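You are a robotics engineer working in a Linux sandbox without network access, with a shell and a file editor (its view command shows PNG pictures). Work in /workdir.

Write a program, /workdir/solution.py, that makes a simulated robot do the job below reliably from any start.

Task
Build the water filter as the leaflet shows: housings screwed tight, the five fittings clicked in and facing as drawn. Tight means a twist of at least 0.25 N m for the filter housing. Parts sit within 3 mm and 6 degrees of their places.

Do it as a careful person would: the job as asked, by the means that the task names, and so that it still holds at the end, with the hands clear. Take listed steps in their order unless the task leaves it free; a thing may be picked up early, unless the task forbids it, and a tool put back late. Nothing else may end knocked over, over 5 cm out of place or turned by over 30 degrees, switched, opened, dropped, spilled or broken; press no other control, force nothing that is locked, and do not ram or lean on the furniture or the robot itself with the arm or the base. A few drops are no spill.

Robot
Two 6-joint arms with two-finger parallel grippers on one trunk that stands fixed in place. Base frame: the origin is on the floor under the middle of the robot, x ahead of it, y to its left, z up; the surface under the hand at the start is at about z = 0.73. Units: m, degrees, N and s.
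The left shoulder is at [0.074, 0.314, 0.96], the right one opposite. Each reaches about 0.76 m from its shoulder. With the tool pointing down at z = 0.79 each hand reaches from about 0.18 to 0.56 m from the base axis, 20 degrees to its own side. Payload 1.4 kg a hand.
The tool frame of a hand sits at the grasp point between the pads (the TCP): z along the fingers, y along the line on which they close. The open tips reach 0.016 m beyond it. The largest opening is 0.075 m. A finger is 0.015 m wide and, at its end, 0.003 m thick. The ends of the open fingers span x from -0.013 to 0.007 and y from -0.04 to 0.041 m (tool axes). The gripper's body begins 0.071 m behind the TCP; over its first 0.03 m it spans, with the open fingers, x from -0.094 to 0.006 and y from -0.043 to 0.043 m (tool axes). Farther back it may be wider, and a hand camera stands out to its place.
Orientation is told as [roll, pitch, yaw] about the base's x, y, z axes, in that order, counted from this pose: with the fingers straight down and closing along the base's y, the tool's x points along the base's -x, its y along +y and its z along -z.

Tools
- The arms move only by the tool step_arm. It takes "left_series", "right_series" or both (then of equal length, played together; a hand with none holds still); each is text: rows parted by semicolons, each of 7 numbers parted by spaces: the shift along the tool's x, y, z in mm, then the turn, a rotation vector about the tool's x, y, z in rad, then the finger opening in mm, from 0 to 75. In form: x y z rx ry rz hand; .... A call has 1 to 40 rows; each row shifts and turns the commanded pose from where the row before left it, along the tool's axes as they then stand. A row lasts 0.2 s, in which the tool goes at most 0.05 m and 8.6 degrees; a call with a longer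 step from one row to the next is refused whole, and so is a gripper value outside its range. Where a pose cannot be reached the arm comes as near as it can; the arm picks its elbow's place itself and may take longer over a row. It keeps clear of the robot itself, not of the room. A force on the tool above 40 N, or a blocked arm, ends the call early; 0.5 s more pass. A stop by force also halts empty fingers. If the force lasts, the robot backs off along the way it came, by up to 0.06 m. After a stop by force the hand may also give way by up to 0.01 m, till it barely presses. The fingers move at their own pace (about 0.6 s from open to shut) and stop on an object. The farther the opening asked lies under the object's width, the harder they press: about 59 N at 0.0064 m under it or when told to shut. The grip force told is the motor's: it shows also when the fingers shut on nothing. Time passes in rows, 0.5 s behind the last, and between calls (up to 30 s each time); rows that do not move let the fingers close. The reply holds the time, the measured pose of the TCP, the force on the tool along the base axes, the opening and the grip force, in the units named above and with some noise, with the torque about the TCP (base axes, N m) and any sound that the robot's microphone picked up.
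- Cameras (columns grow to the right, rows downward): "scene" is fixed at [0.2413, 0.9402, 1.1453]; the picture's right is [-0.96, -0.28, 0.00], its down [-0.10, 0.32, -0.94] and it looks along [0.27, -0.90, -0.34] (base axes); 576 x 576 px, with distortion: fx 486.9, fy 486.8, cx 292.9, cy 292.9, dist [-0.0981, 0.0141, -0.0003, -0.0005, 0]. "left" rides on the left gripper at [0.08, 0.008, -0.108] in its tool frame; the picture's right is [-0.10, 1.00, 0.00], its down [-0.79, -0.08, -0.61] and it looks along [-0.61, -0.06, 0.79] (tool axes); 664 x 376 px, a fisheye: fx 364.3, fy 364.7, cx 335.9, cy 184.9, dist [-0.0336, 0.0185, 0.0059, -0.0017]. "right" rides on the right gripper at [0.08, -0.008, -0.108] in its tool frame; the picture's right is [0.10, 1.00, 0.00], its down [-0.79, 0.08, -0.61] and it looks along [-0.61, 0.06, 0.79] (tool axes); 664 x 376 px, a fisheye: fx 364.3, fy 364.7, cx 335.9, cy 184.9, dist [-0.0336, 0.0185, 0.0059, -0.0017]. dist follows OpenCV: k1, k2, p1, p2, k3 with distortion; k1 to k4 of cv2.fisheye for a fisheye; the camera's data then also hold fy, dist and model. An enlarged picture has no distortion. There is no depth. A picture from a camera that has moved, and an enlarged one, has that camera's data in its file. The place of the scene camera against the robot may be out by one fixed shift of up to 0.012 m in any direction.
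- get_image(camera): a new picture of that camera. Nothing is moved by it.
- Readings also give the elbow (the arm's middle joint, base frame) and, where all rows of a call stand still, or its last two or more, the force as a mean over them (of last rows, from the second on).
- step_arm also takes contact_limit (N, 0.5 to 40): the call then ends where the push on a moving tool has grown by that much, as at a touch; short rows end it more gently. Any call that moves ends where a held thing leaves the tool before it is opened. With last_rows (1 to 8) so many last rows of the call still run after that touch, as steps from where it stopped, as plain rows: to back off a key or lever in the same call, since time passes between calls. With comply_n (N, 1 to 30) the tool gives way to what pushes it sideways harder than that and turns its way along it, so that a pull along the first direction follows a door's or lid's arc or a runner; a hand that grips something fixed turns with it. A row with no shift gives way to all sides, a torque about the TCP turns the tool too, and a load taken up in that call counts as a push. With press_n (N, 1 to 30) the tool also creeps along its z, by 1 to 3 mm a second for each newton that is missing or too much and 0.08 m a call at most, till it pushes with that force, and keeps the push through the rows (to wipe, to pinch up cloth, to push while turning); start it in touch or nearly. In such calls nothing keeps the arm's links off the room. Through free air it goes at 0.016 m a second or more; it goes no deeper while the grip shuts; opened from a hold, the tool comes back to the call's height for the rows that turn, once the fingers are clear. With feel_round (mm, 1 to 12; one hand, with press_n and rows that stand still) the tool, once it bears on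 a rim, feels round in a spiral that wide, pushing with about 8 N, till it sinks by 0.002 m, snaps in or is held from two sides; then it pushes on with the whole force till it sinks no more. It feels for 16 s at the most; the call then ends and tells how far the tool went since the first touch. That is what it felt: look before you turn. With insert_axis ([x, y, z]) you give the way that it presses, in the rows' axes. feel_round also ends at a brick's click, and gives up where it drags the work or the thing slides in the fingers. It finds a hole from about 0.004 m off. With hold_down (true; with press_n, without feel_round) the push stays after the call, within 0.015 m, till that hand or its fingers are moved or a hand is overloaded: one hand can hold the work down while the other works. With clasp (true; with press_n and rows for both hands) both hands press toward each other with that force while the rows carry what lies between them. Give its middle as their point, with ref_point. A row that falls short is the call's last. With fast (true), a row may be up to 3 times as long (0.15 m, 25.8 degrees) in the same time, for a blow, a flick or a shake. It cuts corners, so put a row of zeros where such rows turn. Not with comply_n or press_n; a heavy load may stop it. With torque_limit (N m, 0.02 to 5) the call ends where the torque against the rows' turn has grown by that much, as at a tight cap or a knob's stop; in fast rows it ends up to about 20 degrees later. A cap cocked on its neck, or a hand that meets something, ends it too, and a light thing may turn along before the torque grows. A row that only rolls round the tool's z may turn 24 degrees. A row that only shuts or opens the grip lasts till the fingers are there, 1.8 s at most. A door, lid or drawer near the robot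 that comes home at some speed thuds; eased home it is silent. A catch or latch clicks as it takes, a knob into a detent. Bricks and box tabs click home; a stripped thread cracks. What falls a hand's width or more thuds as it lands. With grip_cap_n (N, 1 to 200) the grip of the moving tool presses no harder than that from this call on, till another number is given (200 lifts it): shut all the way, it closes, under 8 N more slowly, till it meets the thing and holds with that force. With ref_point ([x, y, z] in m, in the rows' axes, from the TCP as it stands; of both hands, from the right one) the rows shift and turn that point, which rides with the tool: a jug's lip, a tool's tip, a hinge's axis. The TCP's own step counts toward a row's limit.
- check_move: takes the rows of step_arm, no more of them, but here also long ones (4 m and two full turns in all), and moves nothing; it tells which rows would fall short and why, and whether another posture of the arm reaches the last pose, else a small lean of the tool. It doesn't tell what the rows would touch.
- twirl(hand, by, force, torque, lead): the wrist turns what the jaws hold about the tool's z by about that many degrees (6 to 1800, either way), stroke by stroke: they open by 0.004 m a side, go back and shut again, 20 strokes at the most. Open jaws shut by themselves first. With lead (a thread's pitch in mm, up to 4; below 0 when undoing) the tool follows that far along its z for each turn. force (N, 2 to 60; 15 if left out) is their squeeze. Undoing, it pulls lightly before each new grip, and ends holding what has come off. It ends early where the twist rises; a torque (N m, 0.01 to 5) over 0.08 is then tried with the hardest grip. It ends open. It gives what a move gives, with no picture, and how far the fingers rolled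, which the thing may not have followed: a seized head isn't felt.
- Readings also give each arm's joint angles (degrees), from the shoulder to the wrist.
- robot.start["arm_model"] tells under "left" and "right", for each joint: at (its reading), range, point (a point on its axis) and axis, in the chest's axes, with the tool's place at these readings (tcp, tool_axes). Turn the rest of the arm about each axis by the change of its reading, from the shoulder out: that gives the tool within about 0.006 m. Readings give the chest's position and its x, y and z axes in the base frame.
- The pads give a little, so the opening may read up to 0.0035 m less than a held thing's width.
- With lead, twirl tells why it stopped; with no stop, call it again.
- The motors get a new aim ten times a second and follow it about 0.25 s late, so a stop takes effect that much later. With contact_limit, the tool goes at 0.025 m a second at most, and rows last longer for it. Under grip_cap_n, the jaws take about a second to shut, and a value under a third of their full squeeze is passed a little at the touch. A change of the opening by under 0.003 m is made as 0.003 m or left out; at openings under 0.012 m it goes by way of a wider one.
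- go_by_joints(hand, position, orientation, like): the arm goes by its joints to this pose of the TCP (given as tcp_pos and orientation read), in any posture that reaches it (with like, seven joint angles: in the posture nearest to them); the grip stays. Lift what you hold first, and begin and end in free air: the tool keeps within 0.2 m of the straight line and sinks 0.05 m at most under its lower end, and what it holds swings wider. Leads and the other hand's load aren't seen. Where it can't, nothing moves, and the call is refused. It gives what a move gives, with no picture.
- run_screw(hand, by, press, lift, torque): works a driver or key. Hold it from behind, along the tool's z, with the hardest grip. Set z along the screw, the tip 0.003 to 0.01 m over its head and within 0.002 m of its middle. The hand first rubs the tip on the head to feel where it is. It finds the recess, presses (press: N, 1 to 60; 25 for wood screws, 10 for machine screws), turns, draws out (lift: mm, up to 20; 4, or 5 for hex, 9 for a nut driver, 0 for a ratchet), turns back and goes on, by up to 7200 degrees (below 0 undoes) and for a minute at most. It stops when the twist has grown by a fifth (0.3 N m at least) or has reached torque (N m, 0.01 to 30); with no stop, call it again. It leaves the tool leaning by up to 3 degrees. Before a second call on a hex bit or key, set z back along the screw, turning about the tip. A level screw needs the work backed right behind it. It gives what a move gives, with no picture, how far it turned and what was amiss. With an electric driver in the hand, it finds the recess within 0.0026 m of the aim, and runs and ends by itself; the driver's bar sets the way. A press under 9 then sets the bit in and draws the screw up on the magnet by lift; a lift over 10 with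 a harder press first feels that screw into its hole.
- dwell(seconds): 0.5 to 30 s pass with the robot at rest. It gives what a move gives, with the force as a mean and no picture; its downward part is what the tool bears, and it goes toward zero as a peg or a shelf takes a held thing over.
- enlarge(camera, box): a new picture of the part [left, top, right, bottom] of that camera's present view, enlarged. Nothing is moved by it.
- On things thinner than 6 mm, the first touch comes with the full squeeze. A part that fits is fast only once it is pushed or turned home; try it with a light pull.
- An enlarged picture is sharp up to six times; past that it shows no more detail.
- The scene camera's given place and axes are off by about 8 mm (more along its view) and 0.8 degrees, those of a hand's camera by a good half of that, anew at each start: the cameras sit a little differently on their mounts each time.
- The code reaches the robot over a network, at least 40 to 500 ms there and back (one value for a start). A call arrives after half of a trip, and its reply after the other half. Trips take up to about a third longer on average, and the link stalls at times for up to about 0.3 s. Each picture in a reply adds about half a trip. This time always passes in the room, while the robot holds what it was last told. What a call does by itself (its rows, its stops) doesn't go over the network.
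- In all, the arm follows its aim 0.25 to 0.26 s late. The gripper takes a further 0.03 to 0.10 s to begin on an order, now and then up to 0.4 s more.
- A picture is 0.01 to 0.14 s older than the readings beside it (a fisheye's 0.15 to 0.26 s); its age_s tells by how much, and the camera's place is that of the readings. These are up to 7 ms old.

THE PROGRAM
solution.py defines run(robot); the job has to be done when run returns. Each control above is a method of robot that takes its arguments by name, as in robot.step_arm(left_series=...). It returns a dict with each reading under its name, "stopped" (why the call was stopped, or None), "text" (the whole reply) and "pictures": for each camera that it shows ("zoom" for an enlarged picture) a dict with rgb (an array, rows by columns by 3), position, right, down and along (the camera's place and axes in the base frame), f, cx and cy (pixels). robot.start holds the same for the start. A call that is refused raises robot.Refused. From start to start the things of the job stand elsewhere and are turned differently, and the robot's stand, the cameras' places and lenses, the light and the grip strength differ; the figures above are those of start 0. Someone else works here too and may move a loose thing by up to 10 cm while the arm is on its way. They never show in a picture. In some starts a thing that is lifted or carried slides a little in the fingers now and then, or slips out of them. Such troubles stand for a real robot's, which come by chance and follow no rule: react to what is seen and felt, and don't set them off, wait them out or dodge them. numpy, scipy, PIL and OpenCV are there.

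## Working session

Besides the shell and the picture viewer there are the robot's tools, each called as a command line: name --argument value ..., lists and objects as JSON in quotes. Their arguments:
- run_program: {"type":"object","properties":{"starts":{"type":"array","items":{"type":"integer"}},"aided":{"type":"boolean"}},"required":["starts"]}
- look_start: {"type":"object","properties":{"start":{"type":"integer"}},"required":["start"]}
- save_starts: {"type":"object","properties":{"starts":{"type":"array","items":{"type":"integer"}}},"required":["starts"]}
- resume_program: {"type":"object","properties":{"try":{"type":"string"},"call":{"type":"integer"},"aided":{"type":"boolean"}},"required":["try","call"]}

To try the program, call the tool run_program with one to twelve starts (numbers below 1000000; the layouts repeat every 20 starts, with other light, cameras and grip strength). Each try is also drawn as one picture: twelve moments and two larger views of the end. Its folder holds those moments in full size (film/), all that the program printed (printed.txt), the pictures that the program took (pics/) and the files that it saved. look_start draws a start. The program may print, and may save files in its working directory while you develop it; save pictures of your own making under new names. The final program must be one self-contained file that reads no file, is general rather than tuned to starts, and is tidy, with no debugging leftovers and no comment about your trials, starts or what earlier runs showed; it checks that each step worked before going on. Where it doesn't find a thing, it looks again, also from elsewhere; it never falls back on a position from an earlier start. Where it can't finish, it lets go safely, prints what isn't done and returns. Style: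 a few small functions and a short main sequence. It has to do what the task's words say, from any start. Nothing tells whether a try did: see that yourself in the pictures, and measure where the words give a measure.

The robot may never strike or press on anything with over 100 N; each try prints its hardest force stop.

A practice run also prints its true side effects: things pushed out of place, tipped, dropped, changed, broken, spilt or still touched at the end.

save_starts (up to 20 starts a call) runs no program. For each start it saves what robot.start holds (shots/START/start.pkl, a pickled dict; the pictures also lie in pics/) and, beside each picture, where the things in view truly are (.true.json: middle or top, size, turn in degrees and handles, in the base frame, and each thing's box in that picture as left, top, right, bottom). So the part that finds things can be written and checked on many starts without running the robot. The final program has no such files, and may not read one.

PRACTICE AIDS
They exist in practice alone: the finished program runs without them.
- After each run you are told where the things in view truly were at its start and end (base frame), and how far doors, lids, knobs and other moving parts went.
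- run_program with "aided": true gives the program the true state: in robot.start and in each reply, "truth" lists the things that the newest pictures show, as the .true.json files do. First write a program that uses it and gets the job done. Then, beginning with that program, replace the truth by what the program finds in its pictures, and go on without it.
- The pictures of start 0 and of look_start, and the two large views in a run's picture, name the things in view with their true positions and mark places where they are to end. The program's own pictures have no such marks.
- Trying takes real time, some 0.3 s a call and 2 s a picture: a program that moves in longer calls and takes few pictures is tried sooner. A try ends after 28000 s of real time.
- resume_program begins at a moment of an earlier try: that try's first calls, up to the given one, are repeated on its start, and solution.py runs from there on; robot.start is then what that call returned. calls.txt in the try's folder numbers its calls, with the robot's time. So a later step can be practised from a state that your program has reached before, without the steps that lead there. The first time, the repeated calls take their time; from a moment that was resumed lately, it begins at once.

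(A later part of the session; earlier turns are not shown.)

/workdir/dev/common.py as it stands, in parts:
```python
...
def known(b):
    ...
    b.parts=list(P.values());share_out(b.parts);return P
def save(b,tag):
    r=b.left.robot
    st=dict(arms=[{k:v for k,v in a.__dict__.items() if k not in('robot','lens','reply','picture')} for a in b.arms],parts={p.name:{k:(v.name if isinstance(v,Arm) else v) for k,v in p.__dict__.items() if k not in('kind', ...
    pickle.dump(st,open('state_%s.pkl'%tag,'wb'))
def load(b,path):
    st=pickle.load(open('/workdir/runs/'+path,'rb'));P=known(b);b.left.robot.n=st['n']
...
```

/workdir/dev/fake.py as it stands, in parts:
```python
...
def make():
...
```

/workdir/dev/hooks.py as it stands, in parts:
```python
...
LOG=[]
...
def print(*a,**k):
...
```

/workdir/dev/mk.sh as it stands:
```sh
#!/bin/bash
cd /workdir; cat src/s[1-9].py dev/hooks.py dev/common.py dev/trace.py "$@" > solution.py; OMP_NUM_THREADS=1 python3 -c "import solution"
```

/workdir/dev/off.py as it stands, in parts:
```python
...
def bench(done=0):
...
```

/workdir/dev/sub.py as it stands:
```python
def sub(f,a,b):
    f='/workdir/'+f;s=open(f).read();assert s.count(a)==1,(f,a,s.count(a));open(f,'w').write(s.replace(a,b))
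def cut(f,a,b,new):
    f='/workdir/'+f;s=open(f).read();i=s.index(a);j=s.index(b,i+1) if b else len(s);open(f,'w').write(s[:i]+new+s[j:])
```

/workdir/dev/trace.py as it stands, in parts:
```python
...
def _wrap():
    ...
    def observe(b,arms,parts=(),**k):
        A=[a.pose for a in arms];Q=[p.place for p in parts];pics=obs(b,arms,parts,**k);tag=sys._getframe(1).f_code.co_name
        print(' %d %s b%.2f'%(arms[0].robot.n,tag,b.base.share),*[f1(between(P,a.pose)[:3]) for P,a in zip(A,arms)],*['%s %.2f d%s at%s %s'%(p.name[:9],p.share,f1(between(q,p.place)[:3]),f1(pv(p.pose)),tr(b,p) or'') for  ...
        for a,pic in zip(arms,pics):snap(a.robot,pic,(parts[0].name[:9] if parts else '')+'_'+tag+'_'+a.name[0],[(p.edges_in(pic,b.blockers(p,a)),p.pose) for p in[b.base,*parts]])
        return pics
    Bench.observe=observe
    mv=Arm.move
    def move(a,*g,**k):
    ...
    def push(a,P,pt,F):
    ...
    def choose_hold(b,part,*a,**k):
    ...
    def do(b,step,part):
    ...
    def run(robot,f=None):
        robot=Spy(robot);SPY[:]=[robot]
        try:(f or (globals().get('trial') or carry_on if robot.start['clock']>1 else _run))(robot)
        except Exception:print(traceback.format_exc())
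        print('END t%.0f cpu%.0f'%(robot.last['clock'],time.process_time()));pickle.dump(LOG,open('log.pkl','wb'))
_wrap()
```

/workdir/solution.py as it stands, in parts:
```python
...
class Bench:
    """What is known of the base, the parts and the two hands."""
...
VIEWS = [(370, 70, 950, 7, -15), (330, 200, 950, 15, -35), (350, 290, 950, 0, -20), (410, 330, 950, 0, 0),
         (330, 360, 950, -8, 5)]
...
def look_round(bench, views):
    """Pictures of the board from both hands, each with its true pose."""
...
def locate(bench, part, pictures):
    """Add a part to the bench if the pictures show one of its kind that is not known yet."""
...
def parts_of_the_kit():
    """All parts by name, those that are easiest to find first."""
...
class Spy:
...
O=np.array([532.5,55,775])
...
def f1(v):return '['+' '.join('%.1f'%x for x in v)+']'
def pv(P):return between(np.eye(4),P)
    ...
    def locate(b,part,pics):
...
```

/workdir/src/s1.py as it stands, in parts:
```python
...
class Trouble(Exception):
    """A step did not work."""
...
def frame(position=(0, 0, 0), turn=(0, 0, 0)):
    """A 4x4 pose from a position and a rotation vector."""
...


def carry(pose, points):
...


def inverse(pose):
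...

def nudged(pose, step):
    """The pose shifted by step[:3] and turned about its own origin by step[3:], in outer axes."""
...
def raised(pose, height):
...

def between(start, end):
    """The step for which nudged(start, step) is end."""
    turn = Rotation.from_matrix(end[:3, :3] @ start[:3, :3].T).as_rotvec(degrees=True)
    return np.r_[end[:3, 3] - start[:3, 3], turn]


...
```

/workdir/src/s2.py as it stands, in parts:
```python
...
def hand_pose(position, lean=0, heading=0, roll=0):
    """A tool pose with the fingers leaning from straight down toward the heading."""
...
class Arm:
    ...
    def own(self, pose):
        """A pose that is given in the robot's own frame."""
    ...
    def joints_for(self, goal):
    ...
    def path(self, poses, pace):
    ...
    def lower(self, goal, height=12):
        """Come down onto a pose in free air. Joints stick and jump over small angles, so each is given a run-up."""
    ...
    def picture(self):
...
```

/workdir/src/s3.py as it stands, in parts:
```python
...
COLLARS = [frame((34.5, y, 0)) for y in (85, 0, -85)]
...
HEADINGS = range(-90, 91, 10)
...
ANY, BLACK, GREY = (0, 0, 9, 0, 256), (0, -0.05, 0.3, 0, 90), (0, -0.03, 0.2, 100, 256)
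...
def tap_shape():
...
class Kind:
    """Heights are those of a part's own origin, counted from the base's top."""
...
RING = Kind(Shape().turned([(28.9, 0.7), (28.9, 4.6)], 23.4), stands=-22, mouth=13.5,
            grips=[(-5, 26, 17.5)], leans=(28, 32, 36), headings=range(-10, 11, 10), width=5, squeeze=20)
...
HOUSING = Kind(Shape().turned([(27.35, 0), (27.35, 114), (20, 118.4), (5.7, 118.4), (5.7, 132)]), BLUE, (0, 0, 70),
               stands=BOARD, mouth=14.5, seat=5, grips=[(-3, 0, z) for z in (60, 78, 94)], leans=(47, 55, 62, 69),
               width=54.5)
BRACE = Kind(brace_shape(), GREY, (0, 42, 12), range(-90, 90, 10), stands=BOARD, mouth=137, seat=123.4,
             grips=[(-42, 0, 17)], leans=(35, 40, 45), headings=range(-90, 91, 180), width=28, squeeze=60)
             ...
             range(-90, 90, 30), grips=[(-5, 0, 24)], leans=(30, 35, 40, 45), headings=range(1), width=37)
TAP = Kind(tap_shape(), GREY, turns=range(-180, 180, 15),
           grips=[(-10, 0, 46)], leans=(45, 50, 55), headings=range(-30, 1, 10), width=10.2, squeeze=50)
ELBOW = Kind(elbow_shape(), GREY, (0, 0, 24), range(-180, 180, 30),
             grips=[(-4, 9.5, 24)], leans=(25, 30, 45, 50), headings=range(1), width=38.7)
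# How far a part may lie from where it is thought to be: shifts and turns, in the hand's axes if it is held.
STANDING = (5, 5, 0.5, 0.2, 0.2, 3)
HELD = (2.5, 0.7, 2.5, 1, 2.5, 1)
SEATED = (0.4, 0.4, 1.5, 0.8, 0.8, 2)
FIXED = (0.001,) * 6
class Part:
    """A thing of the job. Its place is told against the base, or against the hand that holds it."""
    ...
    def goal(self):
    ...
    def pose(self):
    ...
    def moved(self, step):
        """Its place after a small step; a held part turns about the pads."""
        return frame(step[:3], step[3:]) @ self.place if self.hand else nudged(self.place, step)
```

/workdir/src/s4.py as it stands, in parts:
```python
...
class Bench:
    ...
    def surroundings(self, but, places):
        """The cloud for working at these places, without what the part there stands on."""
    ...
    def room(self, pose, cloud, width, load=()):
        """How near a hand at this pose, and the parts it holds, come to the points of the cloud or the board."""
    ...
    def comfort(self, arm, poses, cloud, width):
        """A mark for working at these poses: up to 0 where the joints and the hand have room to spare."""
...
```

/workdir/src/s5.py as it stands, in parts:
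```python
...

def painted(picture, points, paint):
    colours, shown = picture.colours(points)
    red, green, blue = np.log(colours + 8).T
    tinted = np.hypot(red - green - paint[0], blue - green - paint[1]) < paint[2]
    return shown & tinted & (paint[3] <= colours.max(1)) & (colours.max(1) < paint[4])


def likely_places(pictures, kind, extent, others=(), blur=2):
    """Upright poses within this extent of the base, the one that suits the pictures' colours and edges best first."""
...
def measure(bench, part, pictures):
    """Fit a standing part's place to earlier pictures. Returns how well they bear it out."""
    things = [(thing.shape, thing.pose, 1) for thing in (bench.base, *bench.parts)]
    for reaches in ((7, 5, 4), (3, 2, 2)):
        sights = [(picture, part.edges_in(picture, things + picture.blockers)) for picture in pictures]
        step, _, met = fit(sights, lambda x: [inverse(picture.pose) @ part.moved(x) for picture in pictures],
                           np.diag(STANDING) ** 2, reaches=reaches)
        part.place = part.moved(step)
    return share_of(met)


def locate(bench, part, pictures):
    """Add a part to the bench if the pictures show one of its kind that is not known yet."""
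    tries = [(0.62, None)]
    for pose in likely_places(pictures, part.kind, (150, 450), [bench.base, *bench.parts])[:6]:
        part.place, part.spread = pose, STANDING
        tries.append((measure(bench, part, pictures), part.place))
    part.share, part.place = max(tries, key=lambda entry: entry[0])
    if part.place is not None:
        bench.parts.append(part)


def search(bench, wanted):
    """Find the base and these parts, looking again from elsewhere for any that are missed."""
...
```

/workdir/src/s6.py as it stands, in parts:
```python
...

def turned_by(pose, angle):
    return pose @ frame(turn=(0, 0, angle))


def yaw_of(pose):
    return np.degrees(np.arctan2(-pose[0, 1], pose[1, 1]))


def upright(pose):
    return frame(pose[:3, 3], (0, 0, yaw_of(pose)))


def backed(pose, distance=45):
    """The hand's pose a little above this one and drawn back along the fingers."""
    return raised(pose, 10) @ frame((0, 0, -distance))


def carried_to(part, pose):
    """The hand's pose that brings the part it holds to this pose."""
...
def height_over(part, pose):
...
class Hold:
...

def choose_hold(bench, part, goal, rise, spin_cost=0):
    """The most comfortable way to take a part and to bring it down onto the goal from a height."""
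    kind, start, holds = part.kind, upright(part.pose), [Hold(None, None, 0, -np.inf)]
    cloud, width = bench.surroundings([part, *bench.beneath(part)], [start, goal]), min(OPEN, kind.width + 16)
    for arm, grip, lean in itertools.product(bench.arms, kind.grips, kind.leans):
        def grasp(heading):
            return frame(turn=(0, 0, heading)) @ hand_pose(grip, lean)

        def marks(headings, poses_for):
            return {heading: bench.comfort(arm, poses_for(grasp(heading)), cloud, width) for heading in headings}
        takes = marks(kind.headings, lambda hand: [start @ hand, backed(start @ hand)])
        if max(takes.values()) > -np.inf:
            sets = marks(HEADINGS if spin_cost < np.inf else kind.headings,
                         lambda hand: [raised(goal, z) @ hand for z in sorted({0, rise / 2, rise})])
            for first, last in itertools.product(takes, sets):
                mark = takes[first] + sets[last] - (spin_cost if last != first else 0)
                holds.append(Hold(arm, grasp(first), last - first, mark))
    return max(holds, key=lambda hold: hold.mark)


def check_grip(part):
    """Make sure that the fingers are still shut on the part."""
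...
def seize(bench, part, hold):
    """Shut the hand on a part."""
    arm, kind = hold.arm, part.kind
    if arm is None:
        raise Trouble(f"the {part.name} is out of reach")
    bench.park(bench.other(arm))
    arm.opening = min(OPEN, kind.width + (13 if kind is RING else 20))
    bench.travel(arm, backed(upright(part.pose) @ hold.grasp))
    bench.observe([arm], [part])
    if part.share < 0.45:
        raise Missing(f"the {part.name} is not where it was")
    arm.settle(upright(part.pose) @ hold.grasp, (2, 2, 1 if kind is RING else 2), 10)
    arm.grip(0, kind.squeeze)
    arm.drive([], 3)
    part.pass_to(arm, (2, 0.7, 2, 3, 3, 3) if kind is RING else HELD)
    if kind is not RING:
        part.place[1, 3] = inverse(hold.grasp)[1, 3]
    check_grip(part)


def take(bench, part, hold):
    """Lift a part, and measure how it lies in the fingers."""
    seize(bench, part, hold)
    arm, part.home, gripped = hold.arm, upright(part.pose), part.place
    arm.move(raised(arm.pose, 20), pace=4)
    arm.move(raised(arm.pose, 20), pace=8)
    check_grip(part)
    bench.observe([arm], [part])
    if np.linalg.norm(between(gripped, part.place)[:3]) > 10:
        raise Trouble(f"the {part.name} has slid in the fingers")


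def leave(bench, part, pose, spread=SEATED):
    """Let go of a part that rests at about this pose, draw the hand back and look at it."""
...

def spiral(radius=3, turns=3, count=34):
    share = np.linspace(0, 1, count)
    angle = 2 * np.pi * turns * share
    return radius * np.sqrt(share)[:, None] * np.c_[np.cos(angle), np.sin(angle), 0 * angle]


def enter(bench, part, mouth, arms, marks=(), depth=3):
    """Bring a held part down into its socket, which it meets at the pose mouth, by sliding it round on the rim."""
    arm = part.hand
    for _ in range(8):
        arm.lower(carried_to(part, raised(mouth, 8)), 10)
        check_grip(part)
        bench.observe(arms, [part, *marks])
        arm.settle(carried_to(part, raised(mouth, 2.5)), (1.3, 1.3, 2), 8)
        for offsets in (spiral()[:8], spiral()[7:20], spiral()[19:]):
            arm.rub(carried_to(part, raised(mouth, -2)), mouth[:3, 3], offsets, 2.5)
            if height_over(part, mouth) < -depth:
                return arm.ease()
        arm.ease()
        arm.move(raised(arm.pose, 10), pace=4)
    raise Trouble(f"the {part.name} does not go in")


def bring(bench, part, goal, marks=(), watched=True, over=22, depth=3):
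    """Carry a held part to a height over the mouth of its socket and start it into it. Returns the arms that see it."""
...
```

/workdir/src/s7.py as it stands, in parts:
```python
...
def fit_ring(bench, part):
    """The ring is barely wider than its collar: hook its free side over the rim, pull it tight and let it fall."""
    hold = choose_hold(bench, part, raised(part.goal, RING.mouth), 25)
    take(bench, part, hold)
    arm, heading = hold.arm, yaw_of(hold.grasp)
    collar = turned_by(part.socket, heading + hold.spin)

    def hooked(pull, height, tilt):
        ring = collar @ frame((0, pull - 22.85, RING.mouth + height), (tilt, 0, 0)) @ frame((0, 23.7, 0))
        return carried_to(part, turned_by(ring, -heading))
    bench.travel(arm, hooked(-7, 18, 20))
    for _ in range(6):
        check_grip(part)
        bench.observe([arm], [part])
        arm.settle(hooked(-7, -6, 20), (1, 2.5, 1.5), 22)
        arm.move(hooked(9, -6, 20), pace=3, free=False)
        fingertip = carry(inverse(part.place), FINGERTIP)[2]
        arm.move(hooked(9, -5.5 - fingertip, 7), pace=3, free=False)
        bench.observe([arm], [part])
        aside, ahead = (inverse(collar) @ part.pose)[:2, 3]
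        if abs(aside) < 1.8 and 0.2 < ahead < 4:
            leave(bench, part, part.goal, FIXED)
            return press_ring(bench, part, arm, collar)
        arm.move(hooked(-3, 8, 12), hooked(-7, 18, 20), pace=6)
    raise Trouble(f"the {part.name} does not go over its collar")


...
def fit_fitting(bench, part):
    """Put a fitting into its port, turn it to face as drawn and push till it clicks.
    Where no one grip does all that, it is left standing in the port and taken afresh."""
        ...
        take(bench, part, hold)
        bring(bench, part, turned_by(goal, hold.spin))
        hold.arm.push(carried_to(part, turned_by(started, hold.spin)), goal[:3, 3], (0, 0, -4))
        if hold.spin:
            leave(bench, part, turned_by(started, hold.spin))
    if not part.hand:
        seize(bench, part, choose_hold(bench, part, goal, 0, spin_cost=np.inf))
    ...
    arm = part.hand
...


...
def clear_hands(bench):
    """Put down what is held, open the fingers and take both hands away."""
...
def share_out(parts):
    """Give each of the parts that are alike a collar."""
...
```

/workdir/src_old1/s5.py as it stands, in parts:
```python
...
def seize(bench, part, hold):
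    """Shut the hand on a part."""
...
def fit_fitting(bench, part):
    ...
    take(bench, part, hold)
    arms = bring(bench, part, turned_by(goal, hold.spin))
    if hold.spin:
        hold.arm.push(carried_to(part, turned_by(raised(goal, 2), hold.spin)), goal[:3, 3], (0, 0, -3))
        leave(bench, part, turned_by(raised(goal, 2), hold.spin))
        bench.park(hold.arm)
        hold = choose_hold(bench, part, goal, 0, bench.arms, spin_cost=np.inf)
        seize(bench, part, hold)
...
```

View /tmp/m1.png

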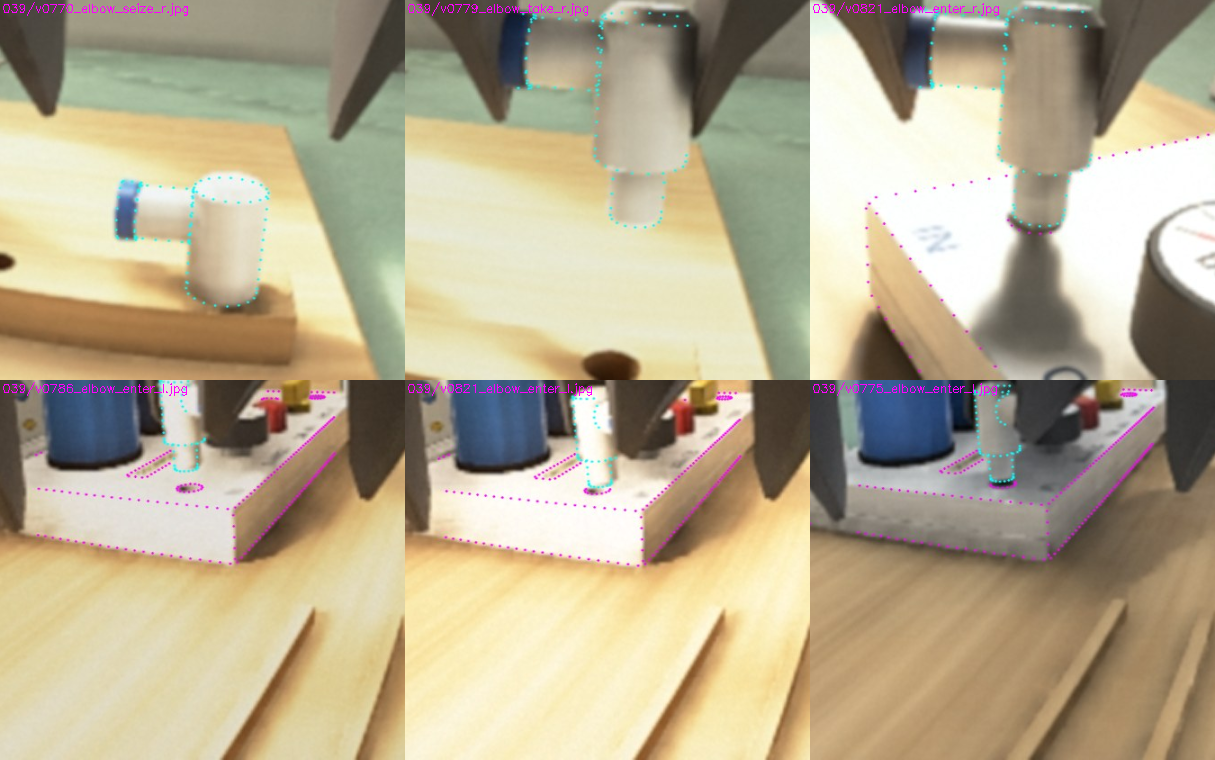

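View /tmp/m.png

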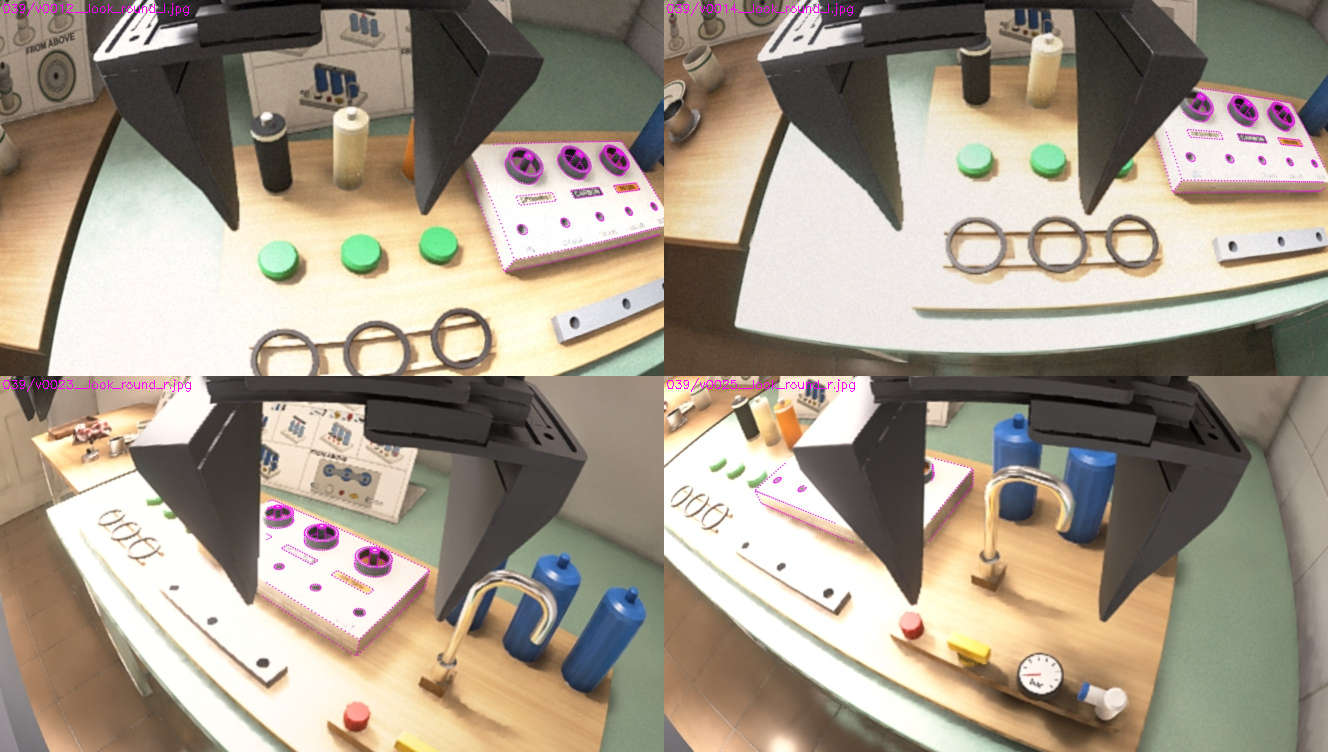

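```bash
cd /workdir; export OMP_NUM_THREADS=1
python3 - <<'E'
import sys;sys.path.insert(0,'dev')
from sub import *
# priors, round parts
sub('src/s3.py',"""STANDING = (5, 5, 0.5, 0.2, 0.2, 3)
HELD = (2.5, 0.7, 2.5, 1, 2.5, 1)
""","""ROUGH = (5, 5, 0.5, 0.2, 0.2, 4)
STANDING = (1.2, 1.2, 0.5, 0.2, 0.2, 2)
HELD = (2, 0.7, 2, 1, 1.2, 1)
LOOSELY_HELD = (2, 0.7, 2, 3, 2, 3)
""")
sub('src/s3.py',"""        \"\"\"Its place after a small step; a held part turns about the pads.\"\"\"
        return frame(step[:3], step[3:]) @ self.place if self.hand else nudged(self.place, step)
""","""        \"\"\"Its place after a small step. A held part turns about the pads; a round one shows no turn of its own.\"\"\"
        place = frame(step[:3], step[3:]) @ self.place if self.hand else nudged(self.place, step)
        return place if len(self.kind.turns) > 1 else turned_by(place, -yaw_of(inverse(self.place) @ place))
""")
cut('src/s6.py',"def turned_by","def backed","")
sub('src/s1.py',"def between(start, end):",'''def turned_by(pose, angle):
    return pose @ frame(turn=(0, 0, angle))


def yaw_of(pose):
    return np.degrees(np.arctan2(-pose[0, 1], pose[1, 1]))


def upright(pose):
    return frame(pose[:3, 3], (0, 0, yaw_of(pose)))


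def between(start, end):''')
sub('src/s5.py',"np.diag(STANDING) ** 2","np.diag(ROUGH) ** 2")
sub('src/s6.py',"(2, 0.7, 2, 3, 3, 3) if kind is RING else HELD","LOOSELY_HELD if kind in (RING, TAP) else HELD")
sub('src/s3.py',"""TAP = Kind(tap_shape(), GREY, turns=range(-180, 180, 15),
           grips=[(-10, 0, 46)], leans=(45, 50, 55),""","""TAP = Kind(tap_shape(), turns=range(-180, 180, 15),
           grips=[(-5, 0, 42)], leans=(57, 60),""")
# colour tolerance
sub('src/s5.py',"""def painted(picture, points, paint):
    colours, shown = picture.colours(points)
    red, green, blue = np.log(colours + 8).T
    tinted = np.hypot(red - green - paint[0], blue - green - paint[1]) < paint[2]
""","""def painted(picture, points, paint):
    \"\"\"Which points show this colour; glare washes it out.\"\"\"
    colours, shown = picture.colours(points)
    red, green, blue = np.log(colours + 8).T
    tints = (np.hypot(red - green - share * paint[0], blue - green - share * paint[1]) / share for share in (1, 0.5))
    tinted = (next(tints) < paint[2]) | (next(tints) < paint[2]) & (colours.max(1) > 170)
""")
# growing spiral
cut('src/s6.py',"def spiral","def enter",'''def spiral(radius):
    """Points about a millimetre apart on a spiral, in stretches of a dozen."""
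    share = np.sqrt(np.linspace(0, 1, int(4 * radius ** 2)))
    angle = 2 * np.pi * radius * share
    points = radius * share[:, None] * np.c_[np.cos(angle), np.sin(angle), 0 * angle]
    return [points[first:first + 13] for first in range(0, len(points) - 1, 12)]


''')
sub('src/s6.py',"""    for _ in range(8):
        arm.lower(""","""    for radius in (3, 3, 4, 4, 5, 5, 6):
        arm.lower(""")
sub('src/s6.py',"for offsets in (spiral()[:8], spiral()[7:20], spiral()[19:]):","for offsets in spiral(radius):")
# take / put back
sub('src/s6.py',"""    arm.move(raised(arm.pose, 20), pace=4)
    arm.move(raised(arm.pose, 20), pace=8)
    check_grip(part)
    bench.observe([arm], [part])
""","""    arm.move(raised(arm.pose, 20), pace=4)
    arm.move(raised(arm.pose, 20), pace=8)
    check_grip(part)
    bench.observe([arm], [part])
    if height_over(part, part.home) < 15:
        leave(bench, part, part.home, STANDING)
        raise Trouble(f"the {part.name} does not come up")
""")
# ring reach
sub('src/s6.py',"def choose_hold(bench, part, goal, rise, spin_cost=0):","def choose_hold(bench, part, goal, rise, spin_cost=0, roll=0):")
sub('src/s6.py',"""        def grasp(heading):
            return frame(turn=(0, 0, heading)) @ hand_pose(grip, lean)

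        def marks(headings, poses_for):
            return {heading: bench.comfort(arm, poses_for(grasp(heading)), cloud, width) for heading in headings}
        takes = marks(kind.headings, lambda hand: [start @ hand, backed(start @ hand)])
        if max(takes.values()) > -np.inf:
            sets = marks(HEADINGS if spin_cost < np.inf else kind.headings,
                         lambda hand: [raised(goal, z) @ hand for z in sorted({0, rise / 2, rise})])
""","""        def grasp(heading, roll=0):
            return frame(turn=(0, 0, heading)) @ frame(turn=(roll, 0, 0)) @ hand_pose(grip, lean)

        def marks(headings, poses_for):
            return {heading: bench.comfort(arm, poses_for(heading), cloud, width) for heading in headings}
        takes = marks(kind.headings, lambda heading: [start @ grasp(heading), backed(start @ grasp(heading))])
        if max(takes.values()) > -np.inf:
            sets = marks(HEADINGS if spin_cost < np.inf else kind.headings, lambda heading: [
                raised(goal, share * rise) @ grasp(heading, share * roll) for share in (0, 0.5, 1)])
""")
sub('src/s7.py',"raised(part.goal, RING.mouth), 25)","raised(part.goal, RING.mouth), 25, roll=20)")
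sub('src/s7.py',"""        bring(bench, part, turned_by(goal, hold.spin))
        hold.arm.push(carried_to(part, turned_by(started, hold.spin)), goal[:3, 3], (0, 0, -4))
        if hold.spin:
            leave(bench, part, turned_by(started, hold.spin))
""","""        arms = bring(bench, part, turned_by(goal, hold.spin))
        hold.arm.push(carried_to(part, turned_by(started, hold.spin)), goal[:3, 3], (0, 0, -4))
        bench.observe(arms, [part])
        if hold.spin:
            leave(bench, part, turned_by(started, hold.spin))
""")
# dev: exact snapshots of each observation
sub('dev/trace.py',"A=[a.pose for a in arms];","st=state(b);A=[a.pose for a in arms];")
sub('dev/trace.py',"        return pics\n","        OBS.append(dict(st=st,tag=tag,arms=[a.name for a in arms],parts=[p.name for p in parts],truth=arms[0].robot.truth,data=[{k:v for k,v in p.data.items() if k!='rgb'} for p in pics],png=[cv2.imencode('.png',np.ascontiguousarray(p.data['rgb']))[1] for p in pics],after=state(b)))\n        return pics\n")
sub('dev/trace.py',"SPY=[]\n","SPY=[];OBS=[]\n")
sub('dev/trace.py',"pickle.dump(LOG,open('log.pkl','wb'))","pickle.dump(LOG,open('log.pkl','wb'));pickle.dump(OBS,open('obs.pkl','wb'))")
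sub('dev/common.py',"def save(b,tag):\n    r=b.left.robot\n    st=dict(","def save(b,tag):pickle.dump(state(b),open('state_%s.pkl'%tag,'wb'))\ndef state(b):\n    r=b.left.robot\n    return dict(")
sub('dev/common.py',"    pickle.dump(st,open('state_%s.pkl'%tag,'wb'))\n","")
E
dev/mk.sh; cat > /tmp/a.py <<'E'
import sys;sys.path.insert(0,'/workdir');sys.path.insert(0,'/workdir/dev')
from fake import *
for run,tag in (('039_start9','fit_ring_ring1'),('039_start4','fit_ring_ring1'),('039_start4','fit_ring_ring3')):
  r,b,P=make();P=load(b,run+'/state_%s.pkl'%tag);part=P['ring '+tag[-1]];print(b.left.errors[:12])
  h=choose_hold(b,part,raised(part.goal,RING.mouth),25,roll=20);a=h.arm
  hd=yaw_of(h.grasp);cloud=b.surroundings([part],[part.pose,part.goal])
  for nm,p in(('take',upright(part.pose)@h.grasp),('back',backed(upright(part.pose)@h.grasp)),('set',turned_by(raised(part.goal,13.5),h.spin)@h.grasp),('hook',turned_by(raised(part.goal,38),h.spin+hd)@frame(turn=(20,0,0))@frame(turn=(0,0,-hd))@h.grasp)):print(nm,a.joints_for(p).round(),'%.0f'%b.room(p,cloud,21))
E
python3 /tmp/a.py;  python3 dev/fake.py 20 2>&1 | cut -c1-200
```

```text
[-549.31  -56.5  -775.3     0.24   -0.99    0.85    0.1     0.67   -0.79   -4.6    -2.04   -2.48]
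HOLD ring 1 left z 18 lean 36 head 10 spin -40 mark -27.0
take [-25.  26. 135. -10.  83. -11.] 46
back [-27.  12. 138.  -0.  82. -12.] 93
set [30. 67. 46. 36. 91.  2.] 6
hook [ 37.  67.  41.  41. 111.  -4.] 15
[-518.77  -57.91 -782.42    0.24   -0.53   -1.17   -0.19   -0.21   -0.48    5.39    3.24   -0.44]
HOLD ring 1 left z 18 lean 36 head -0 spin -30 mark -16.3
take [-33.  21. 139. -17.  69. -26.] 46
back [-36.   7. 141.  -4.  67. -29.] 93
set [30. 55. 68. 16. 87.  2.] 6
hook [ 37.  55.  63.  22. 107.  -4.] 15
[-519.81  -57.19 -778.36    0.38   -0.57   -1.13   -0.14    0.19   -0.14    4.66    3.12   -0.4 ]
HOLD ring 3 left z 18 lean 28 head -0 spin -30 mark -16.7
take [ -0.  17. 143. -13.  87.   1.] 10
back [ -0.   2. 144.   1.  87.   1.] 39
set [ 13.  47.  80.  21.  79. -14.] 6
hook [ 20.  41.  86.  16. 100. -17.] 16
fit_fitting HOLD tap right z 42 lean 57 head -0 spin 0 mark -6.2
  eye [-65.3 69.1 151.4]
   ok t53 cpu 2
```

```bash
cd /workdir; export OMP_NUM_THREADS=1; cat > dev/replay.py <<'E'
"""replays the survey of a run offline"""
import sys;sys.path.insert(0,'/workdir')
import solution as S
from solution import *
import json,glob
from PIL import Image
def survey(d):
    if os.path.exists(d+'/sv.pkl'):
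        k=int(d.split('start')[1]);
    L=pickle.load(open(d+'/log.pkl','rb'));k=int(d.split('start')[1])
    fs=sorted([f for f in glob.glob(d+'/pics/*.png') if '/000_' not in f],key=lambda f:int(f.split('/')[-1].split('_')[0]))
    F=dict(zip([e['n'] for e in L if e['call']=='get_image'],fs))
    class R:
        start=pickle.load(open('/workdir/shots/%d/start.pkl'%(k%20),'rb'));n=0;truth=None;Refused=KeyError
        def __getattr__(s,c):
            def f(**a):
                e=L[s.n];s.n+=1;assert e['call']==c,(e['call'],c,s.n);r=dict(e['r'])
                if c=='get_image':
                    j=json.load(open(F[s.n][:-3]+'json'));r['pictures']={a['camera']:dict(j,rgb=np.array(Image.open(F[s.n]).convert('RGB')))}
                return r
            return f
    S.snap=lambda *a:None;pr=S.print;S.print=lambda *a:None
    b=Bench(R());pics=look_round(b,VIEWS);S.print=pr
    return b,pics
if __name__=='__main__':
  for d in sys.argv[1:]:
    b,pics=survey(d);P=parts_of_the_kit();S.print=lambda *a:None;o=[]
    for p in P.values():
        t=time.time();locate(b,p,pics);o.append('%s %.2f'%(p.name[:3],p.share) if p.place is not None else p.name[:3]+' NO')
        if p.name in('tap','elbow','valve') and p.place is not None:o[-1]+=f1(pv(p.pose)[[0,1,5]]+(*O[:2],0))+'%.0fs'%(time.time()-t)
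    print(d[-7:],*o,flush=True)
E
(python3 dev/replay.py runs/039_start{17,18,15} > /tmp/r1 2>&1 &  python3 dev/replay.py runs/039_start{19,4,9} > /tmp/r2 2>&1; wait); cat /tmp/r1 /tmp/r2
```

```text
start17 hou 0.86 hou 0.81 hou 0.82 cap 0.86 cap 0.85 cap 0.84 res 0.91 car 0.93 sed 0.87 rin 0.84 rin 0.83 rin 0.76 bra 0.83 dra 0.86 val 0.85[385.0 -199.3 -0.1]3s gau 0.82 tap 0.73[479.9 -174.7 1.4]42s elb 0.86[385.0 -330.6 -0.4]11s
start18 hou 0.89 hou 0.82 hou 0.80 cap 0.85 cap 0.84 cap 0.82 res 0.87 car 0.89 sed 0.84 rin 0.77 rin 0.76 rin 0.75 bra 0.89 dra 0.86 val 0.79[385.6 -199.6 0.5]4s gau 0.83 tap 0.70[480.2 -175.0 -0.8]41s elb NO
start15 hou 0.87 hou 0.82 hou 0.81 cap 0.91 cap 0.91 cap 0.90 res 0.88 car 0.90 sed 0.81 rin 0.79 rin 0.79 rin 0.74 bra 0.91 dra 0.85 val 0.88[385.1 -199.6 -0.3]4s gau 0.80 tap 0.74[479.2 -174.7 0.8]44s elb 0.88[385.3 -330.7 -0.4]10s
start19 hou 0.78 hou 0.76 hou 0.77 cap 0.91 cap 0.90 cap 0.89 res 0.89 car 0.91 sed 0.82 rin 0.78 rin 0.76 rin 0.71 bra 0.91 dra 0.87 val 0.88[385.1 -199.9 -0.5]6s gau 0.74 tap 0.75[479.1 -175.0 1.2]44s elb 0.85[385.2 -330.9 -1.0]10s
_start4 hou 0.84 hou 0.83 hou 0.82 cap 0.90 cap 0.90 cap 0.87 res 0.87 car 0.90 sed 0.82 rin 0.77 rin 0.75 rin 0.74 bra 0.95 dra 0.86 val 0.91[384.9 -200.0 0.1]4s gau 0.75 tap 0.75[479.2 -174.9 1.8]40s elb 0.87[384.9 -331.2 -0.8]9s
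_start9 hou 0.84 hou 0.81 hou 0.82 cap 0.91 cap 0.90 cap 0.88 res 0.86 car 0.92 sed 0.83 rin 0.78 rin 0.76 rin 0.72 bra 0.93 dra 0.85 val 0.87[385.1 -200.0 0.4]5s gau 0.80 tap 0.74[479.4 -175.3 0.4]40s elb 0.86[385.3 -330.9 -0.4]9s
```

```bash
cd /workdir; export OMP_NUM_THREADS=1; grep -E 'found (elbow|tap)' runs/039_start18/out.txt | head -3; cat > /tmp/a.py <<'E'
import sys;sys.path.insert(0,'/workdir');sys.path.insert(0,'/workdir/dev')
from replay import *
b,pics=survey('runs/039_start18');P=known(b);e=P['elbow'];b.parts.remove(e)
for p in pics:
    c,s=p.colours(carry(e.pose,[(0,0,24),(0,26.5,24)]))
    if s[0]:print(c.astype(int).tolist(),painted(p,carry(e.pose,[(0,0,24)]),GREY))
print('true',measure(b,e,pics),f1(pv(e.pose)))
for pose in likely_places(pics,ELBOW,(150,450),[b.base,*b.parts])[:12]:
    e.place=pose;print(f1(pv(pose)[[0,1,5]]),'%.2f'%measure(b,e,pics),end='; ')
E
python3 /tmp/a.py
```

```text
  found tap 0.71 [480.2 -175.0 -0.8]
  found elbow 0.62 NO
  found elbow 0.82 [385.5 -330.4 -0.2]
[[199, 184, 162], [60, 110, 166]] [ True]
[[172, 158, 140], [49, 83, 122]] [ True]
[[226, 214, 195], [69, 106, 151]] [ True]
[[254, 254, 251], [78, 128, 199]] [ True]
[[184, 175, 157], [66, 112, 172]] [ True]
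[[194, 185, 169], [79, 115, 170]] [ True]
true 0.8476541511739877 [-146.5 -385.5 -15.6 -0.1 -0.1 0.4]
[-155.0 0.0 90.0] 0.30; [-165.0 -5.0 -180.0] 0.25; [-165.0 20.0 0.0] 0.23; [-215.0 95.0 90.0] 0.25; [-165.0 55.0 -180.0] 0.25; [-165.0 -40.0 0.0] 0.21; [-215.0 -65.0 90.0] 0.29; [-165.0 -40.0 -180.0] 0.23; [-155.0 0.0 60.0] 0.27; [-160.0 -40.0 120.0] 0.25; [-45.0 345.0 150.0] 0.18; [-145.0 -385.0 0.0] 0.83; 
```

```bash
cd /workdir; export OMP_NUM_THREADS=1; python3 - <<'E'
import sys;sys.path.insert(0,'dev')
from sub import *
sub('src/s5.py',"""[bench.base, *bench.parts])[:6]:
        part.place, part.spread = pose, STANDING
        tries.append((measure(bench, part, pictures), part.place))
""","""[bench.base, *bench.parts])[:24]:
        part.place, part.spread = pose, STANDING
        tries.append((measure(bench, part, pictures), part.place))
        if len(tries) > 6 and max(share for share, _ in tries) > 0.7:
            break
""")
sub('dev/trace.py',"(globals().get('trial') or carry_on if robot.start['clock']>1 else _run))","(globals().get('trial') or (carry_on if robot.start['clock']>1 else _run)))")
E
cat > dev/e21.py <<'E'
def trial(robot):
    b=Bench(robot);P=parts_of_the_kit();search(b,list(P.values()));share_out(P.values())
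    for k in range(3):b.parts.append(Part('phantom%d'%k,HOUSING,COLLARS[k],raised(COLLARS[k],5)))
    b.parts.append(Part('phantomb',BRACE,COLLARS[1],raised(COLLARS[1],123.4)))
    for n in('gauge','elbow','tap'):
        try:do(b,fit_fitting,P[n])
        except Trouble as t:print('GAVE UP',t);clear_hands(b)
    p=P['elbow'];seize(b,p,choose_hold(b,p,p.goal,0,spin_cost=np.inf));p.hand.move(carried_to(p,turned_by(p.pose,12)),pace=12,free=False);print('TURN');leave(b,p,p.goal,ROUGH)
    b.parts=[q for q in b.parts if 'phantom' not in q.name]
    pics=look_round(b,VIEWS[:3]);p=P['tap'];b.parts.remove(p);o=[]
    for y in(-12,-6,0,6,12):p.place=turned_by(p.goal,y);o.append((measure(b,p,pics),f1(pv(p.pose))))
    print('FINAL tap',max(o))
E
dev/mk.sh dev/e21.py
```

```text
(no output)
```

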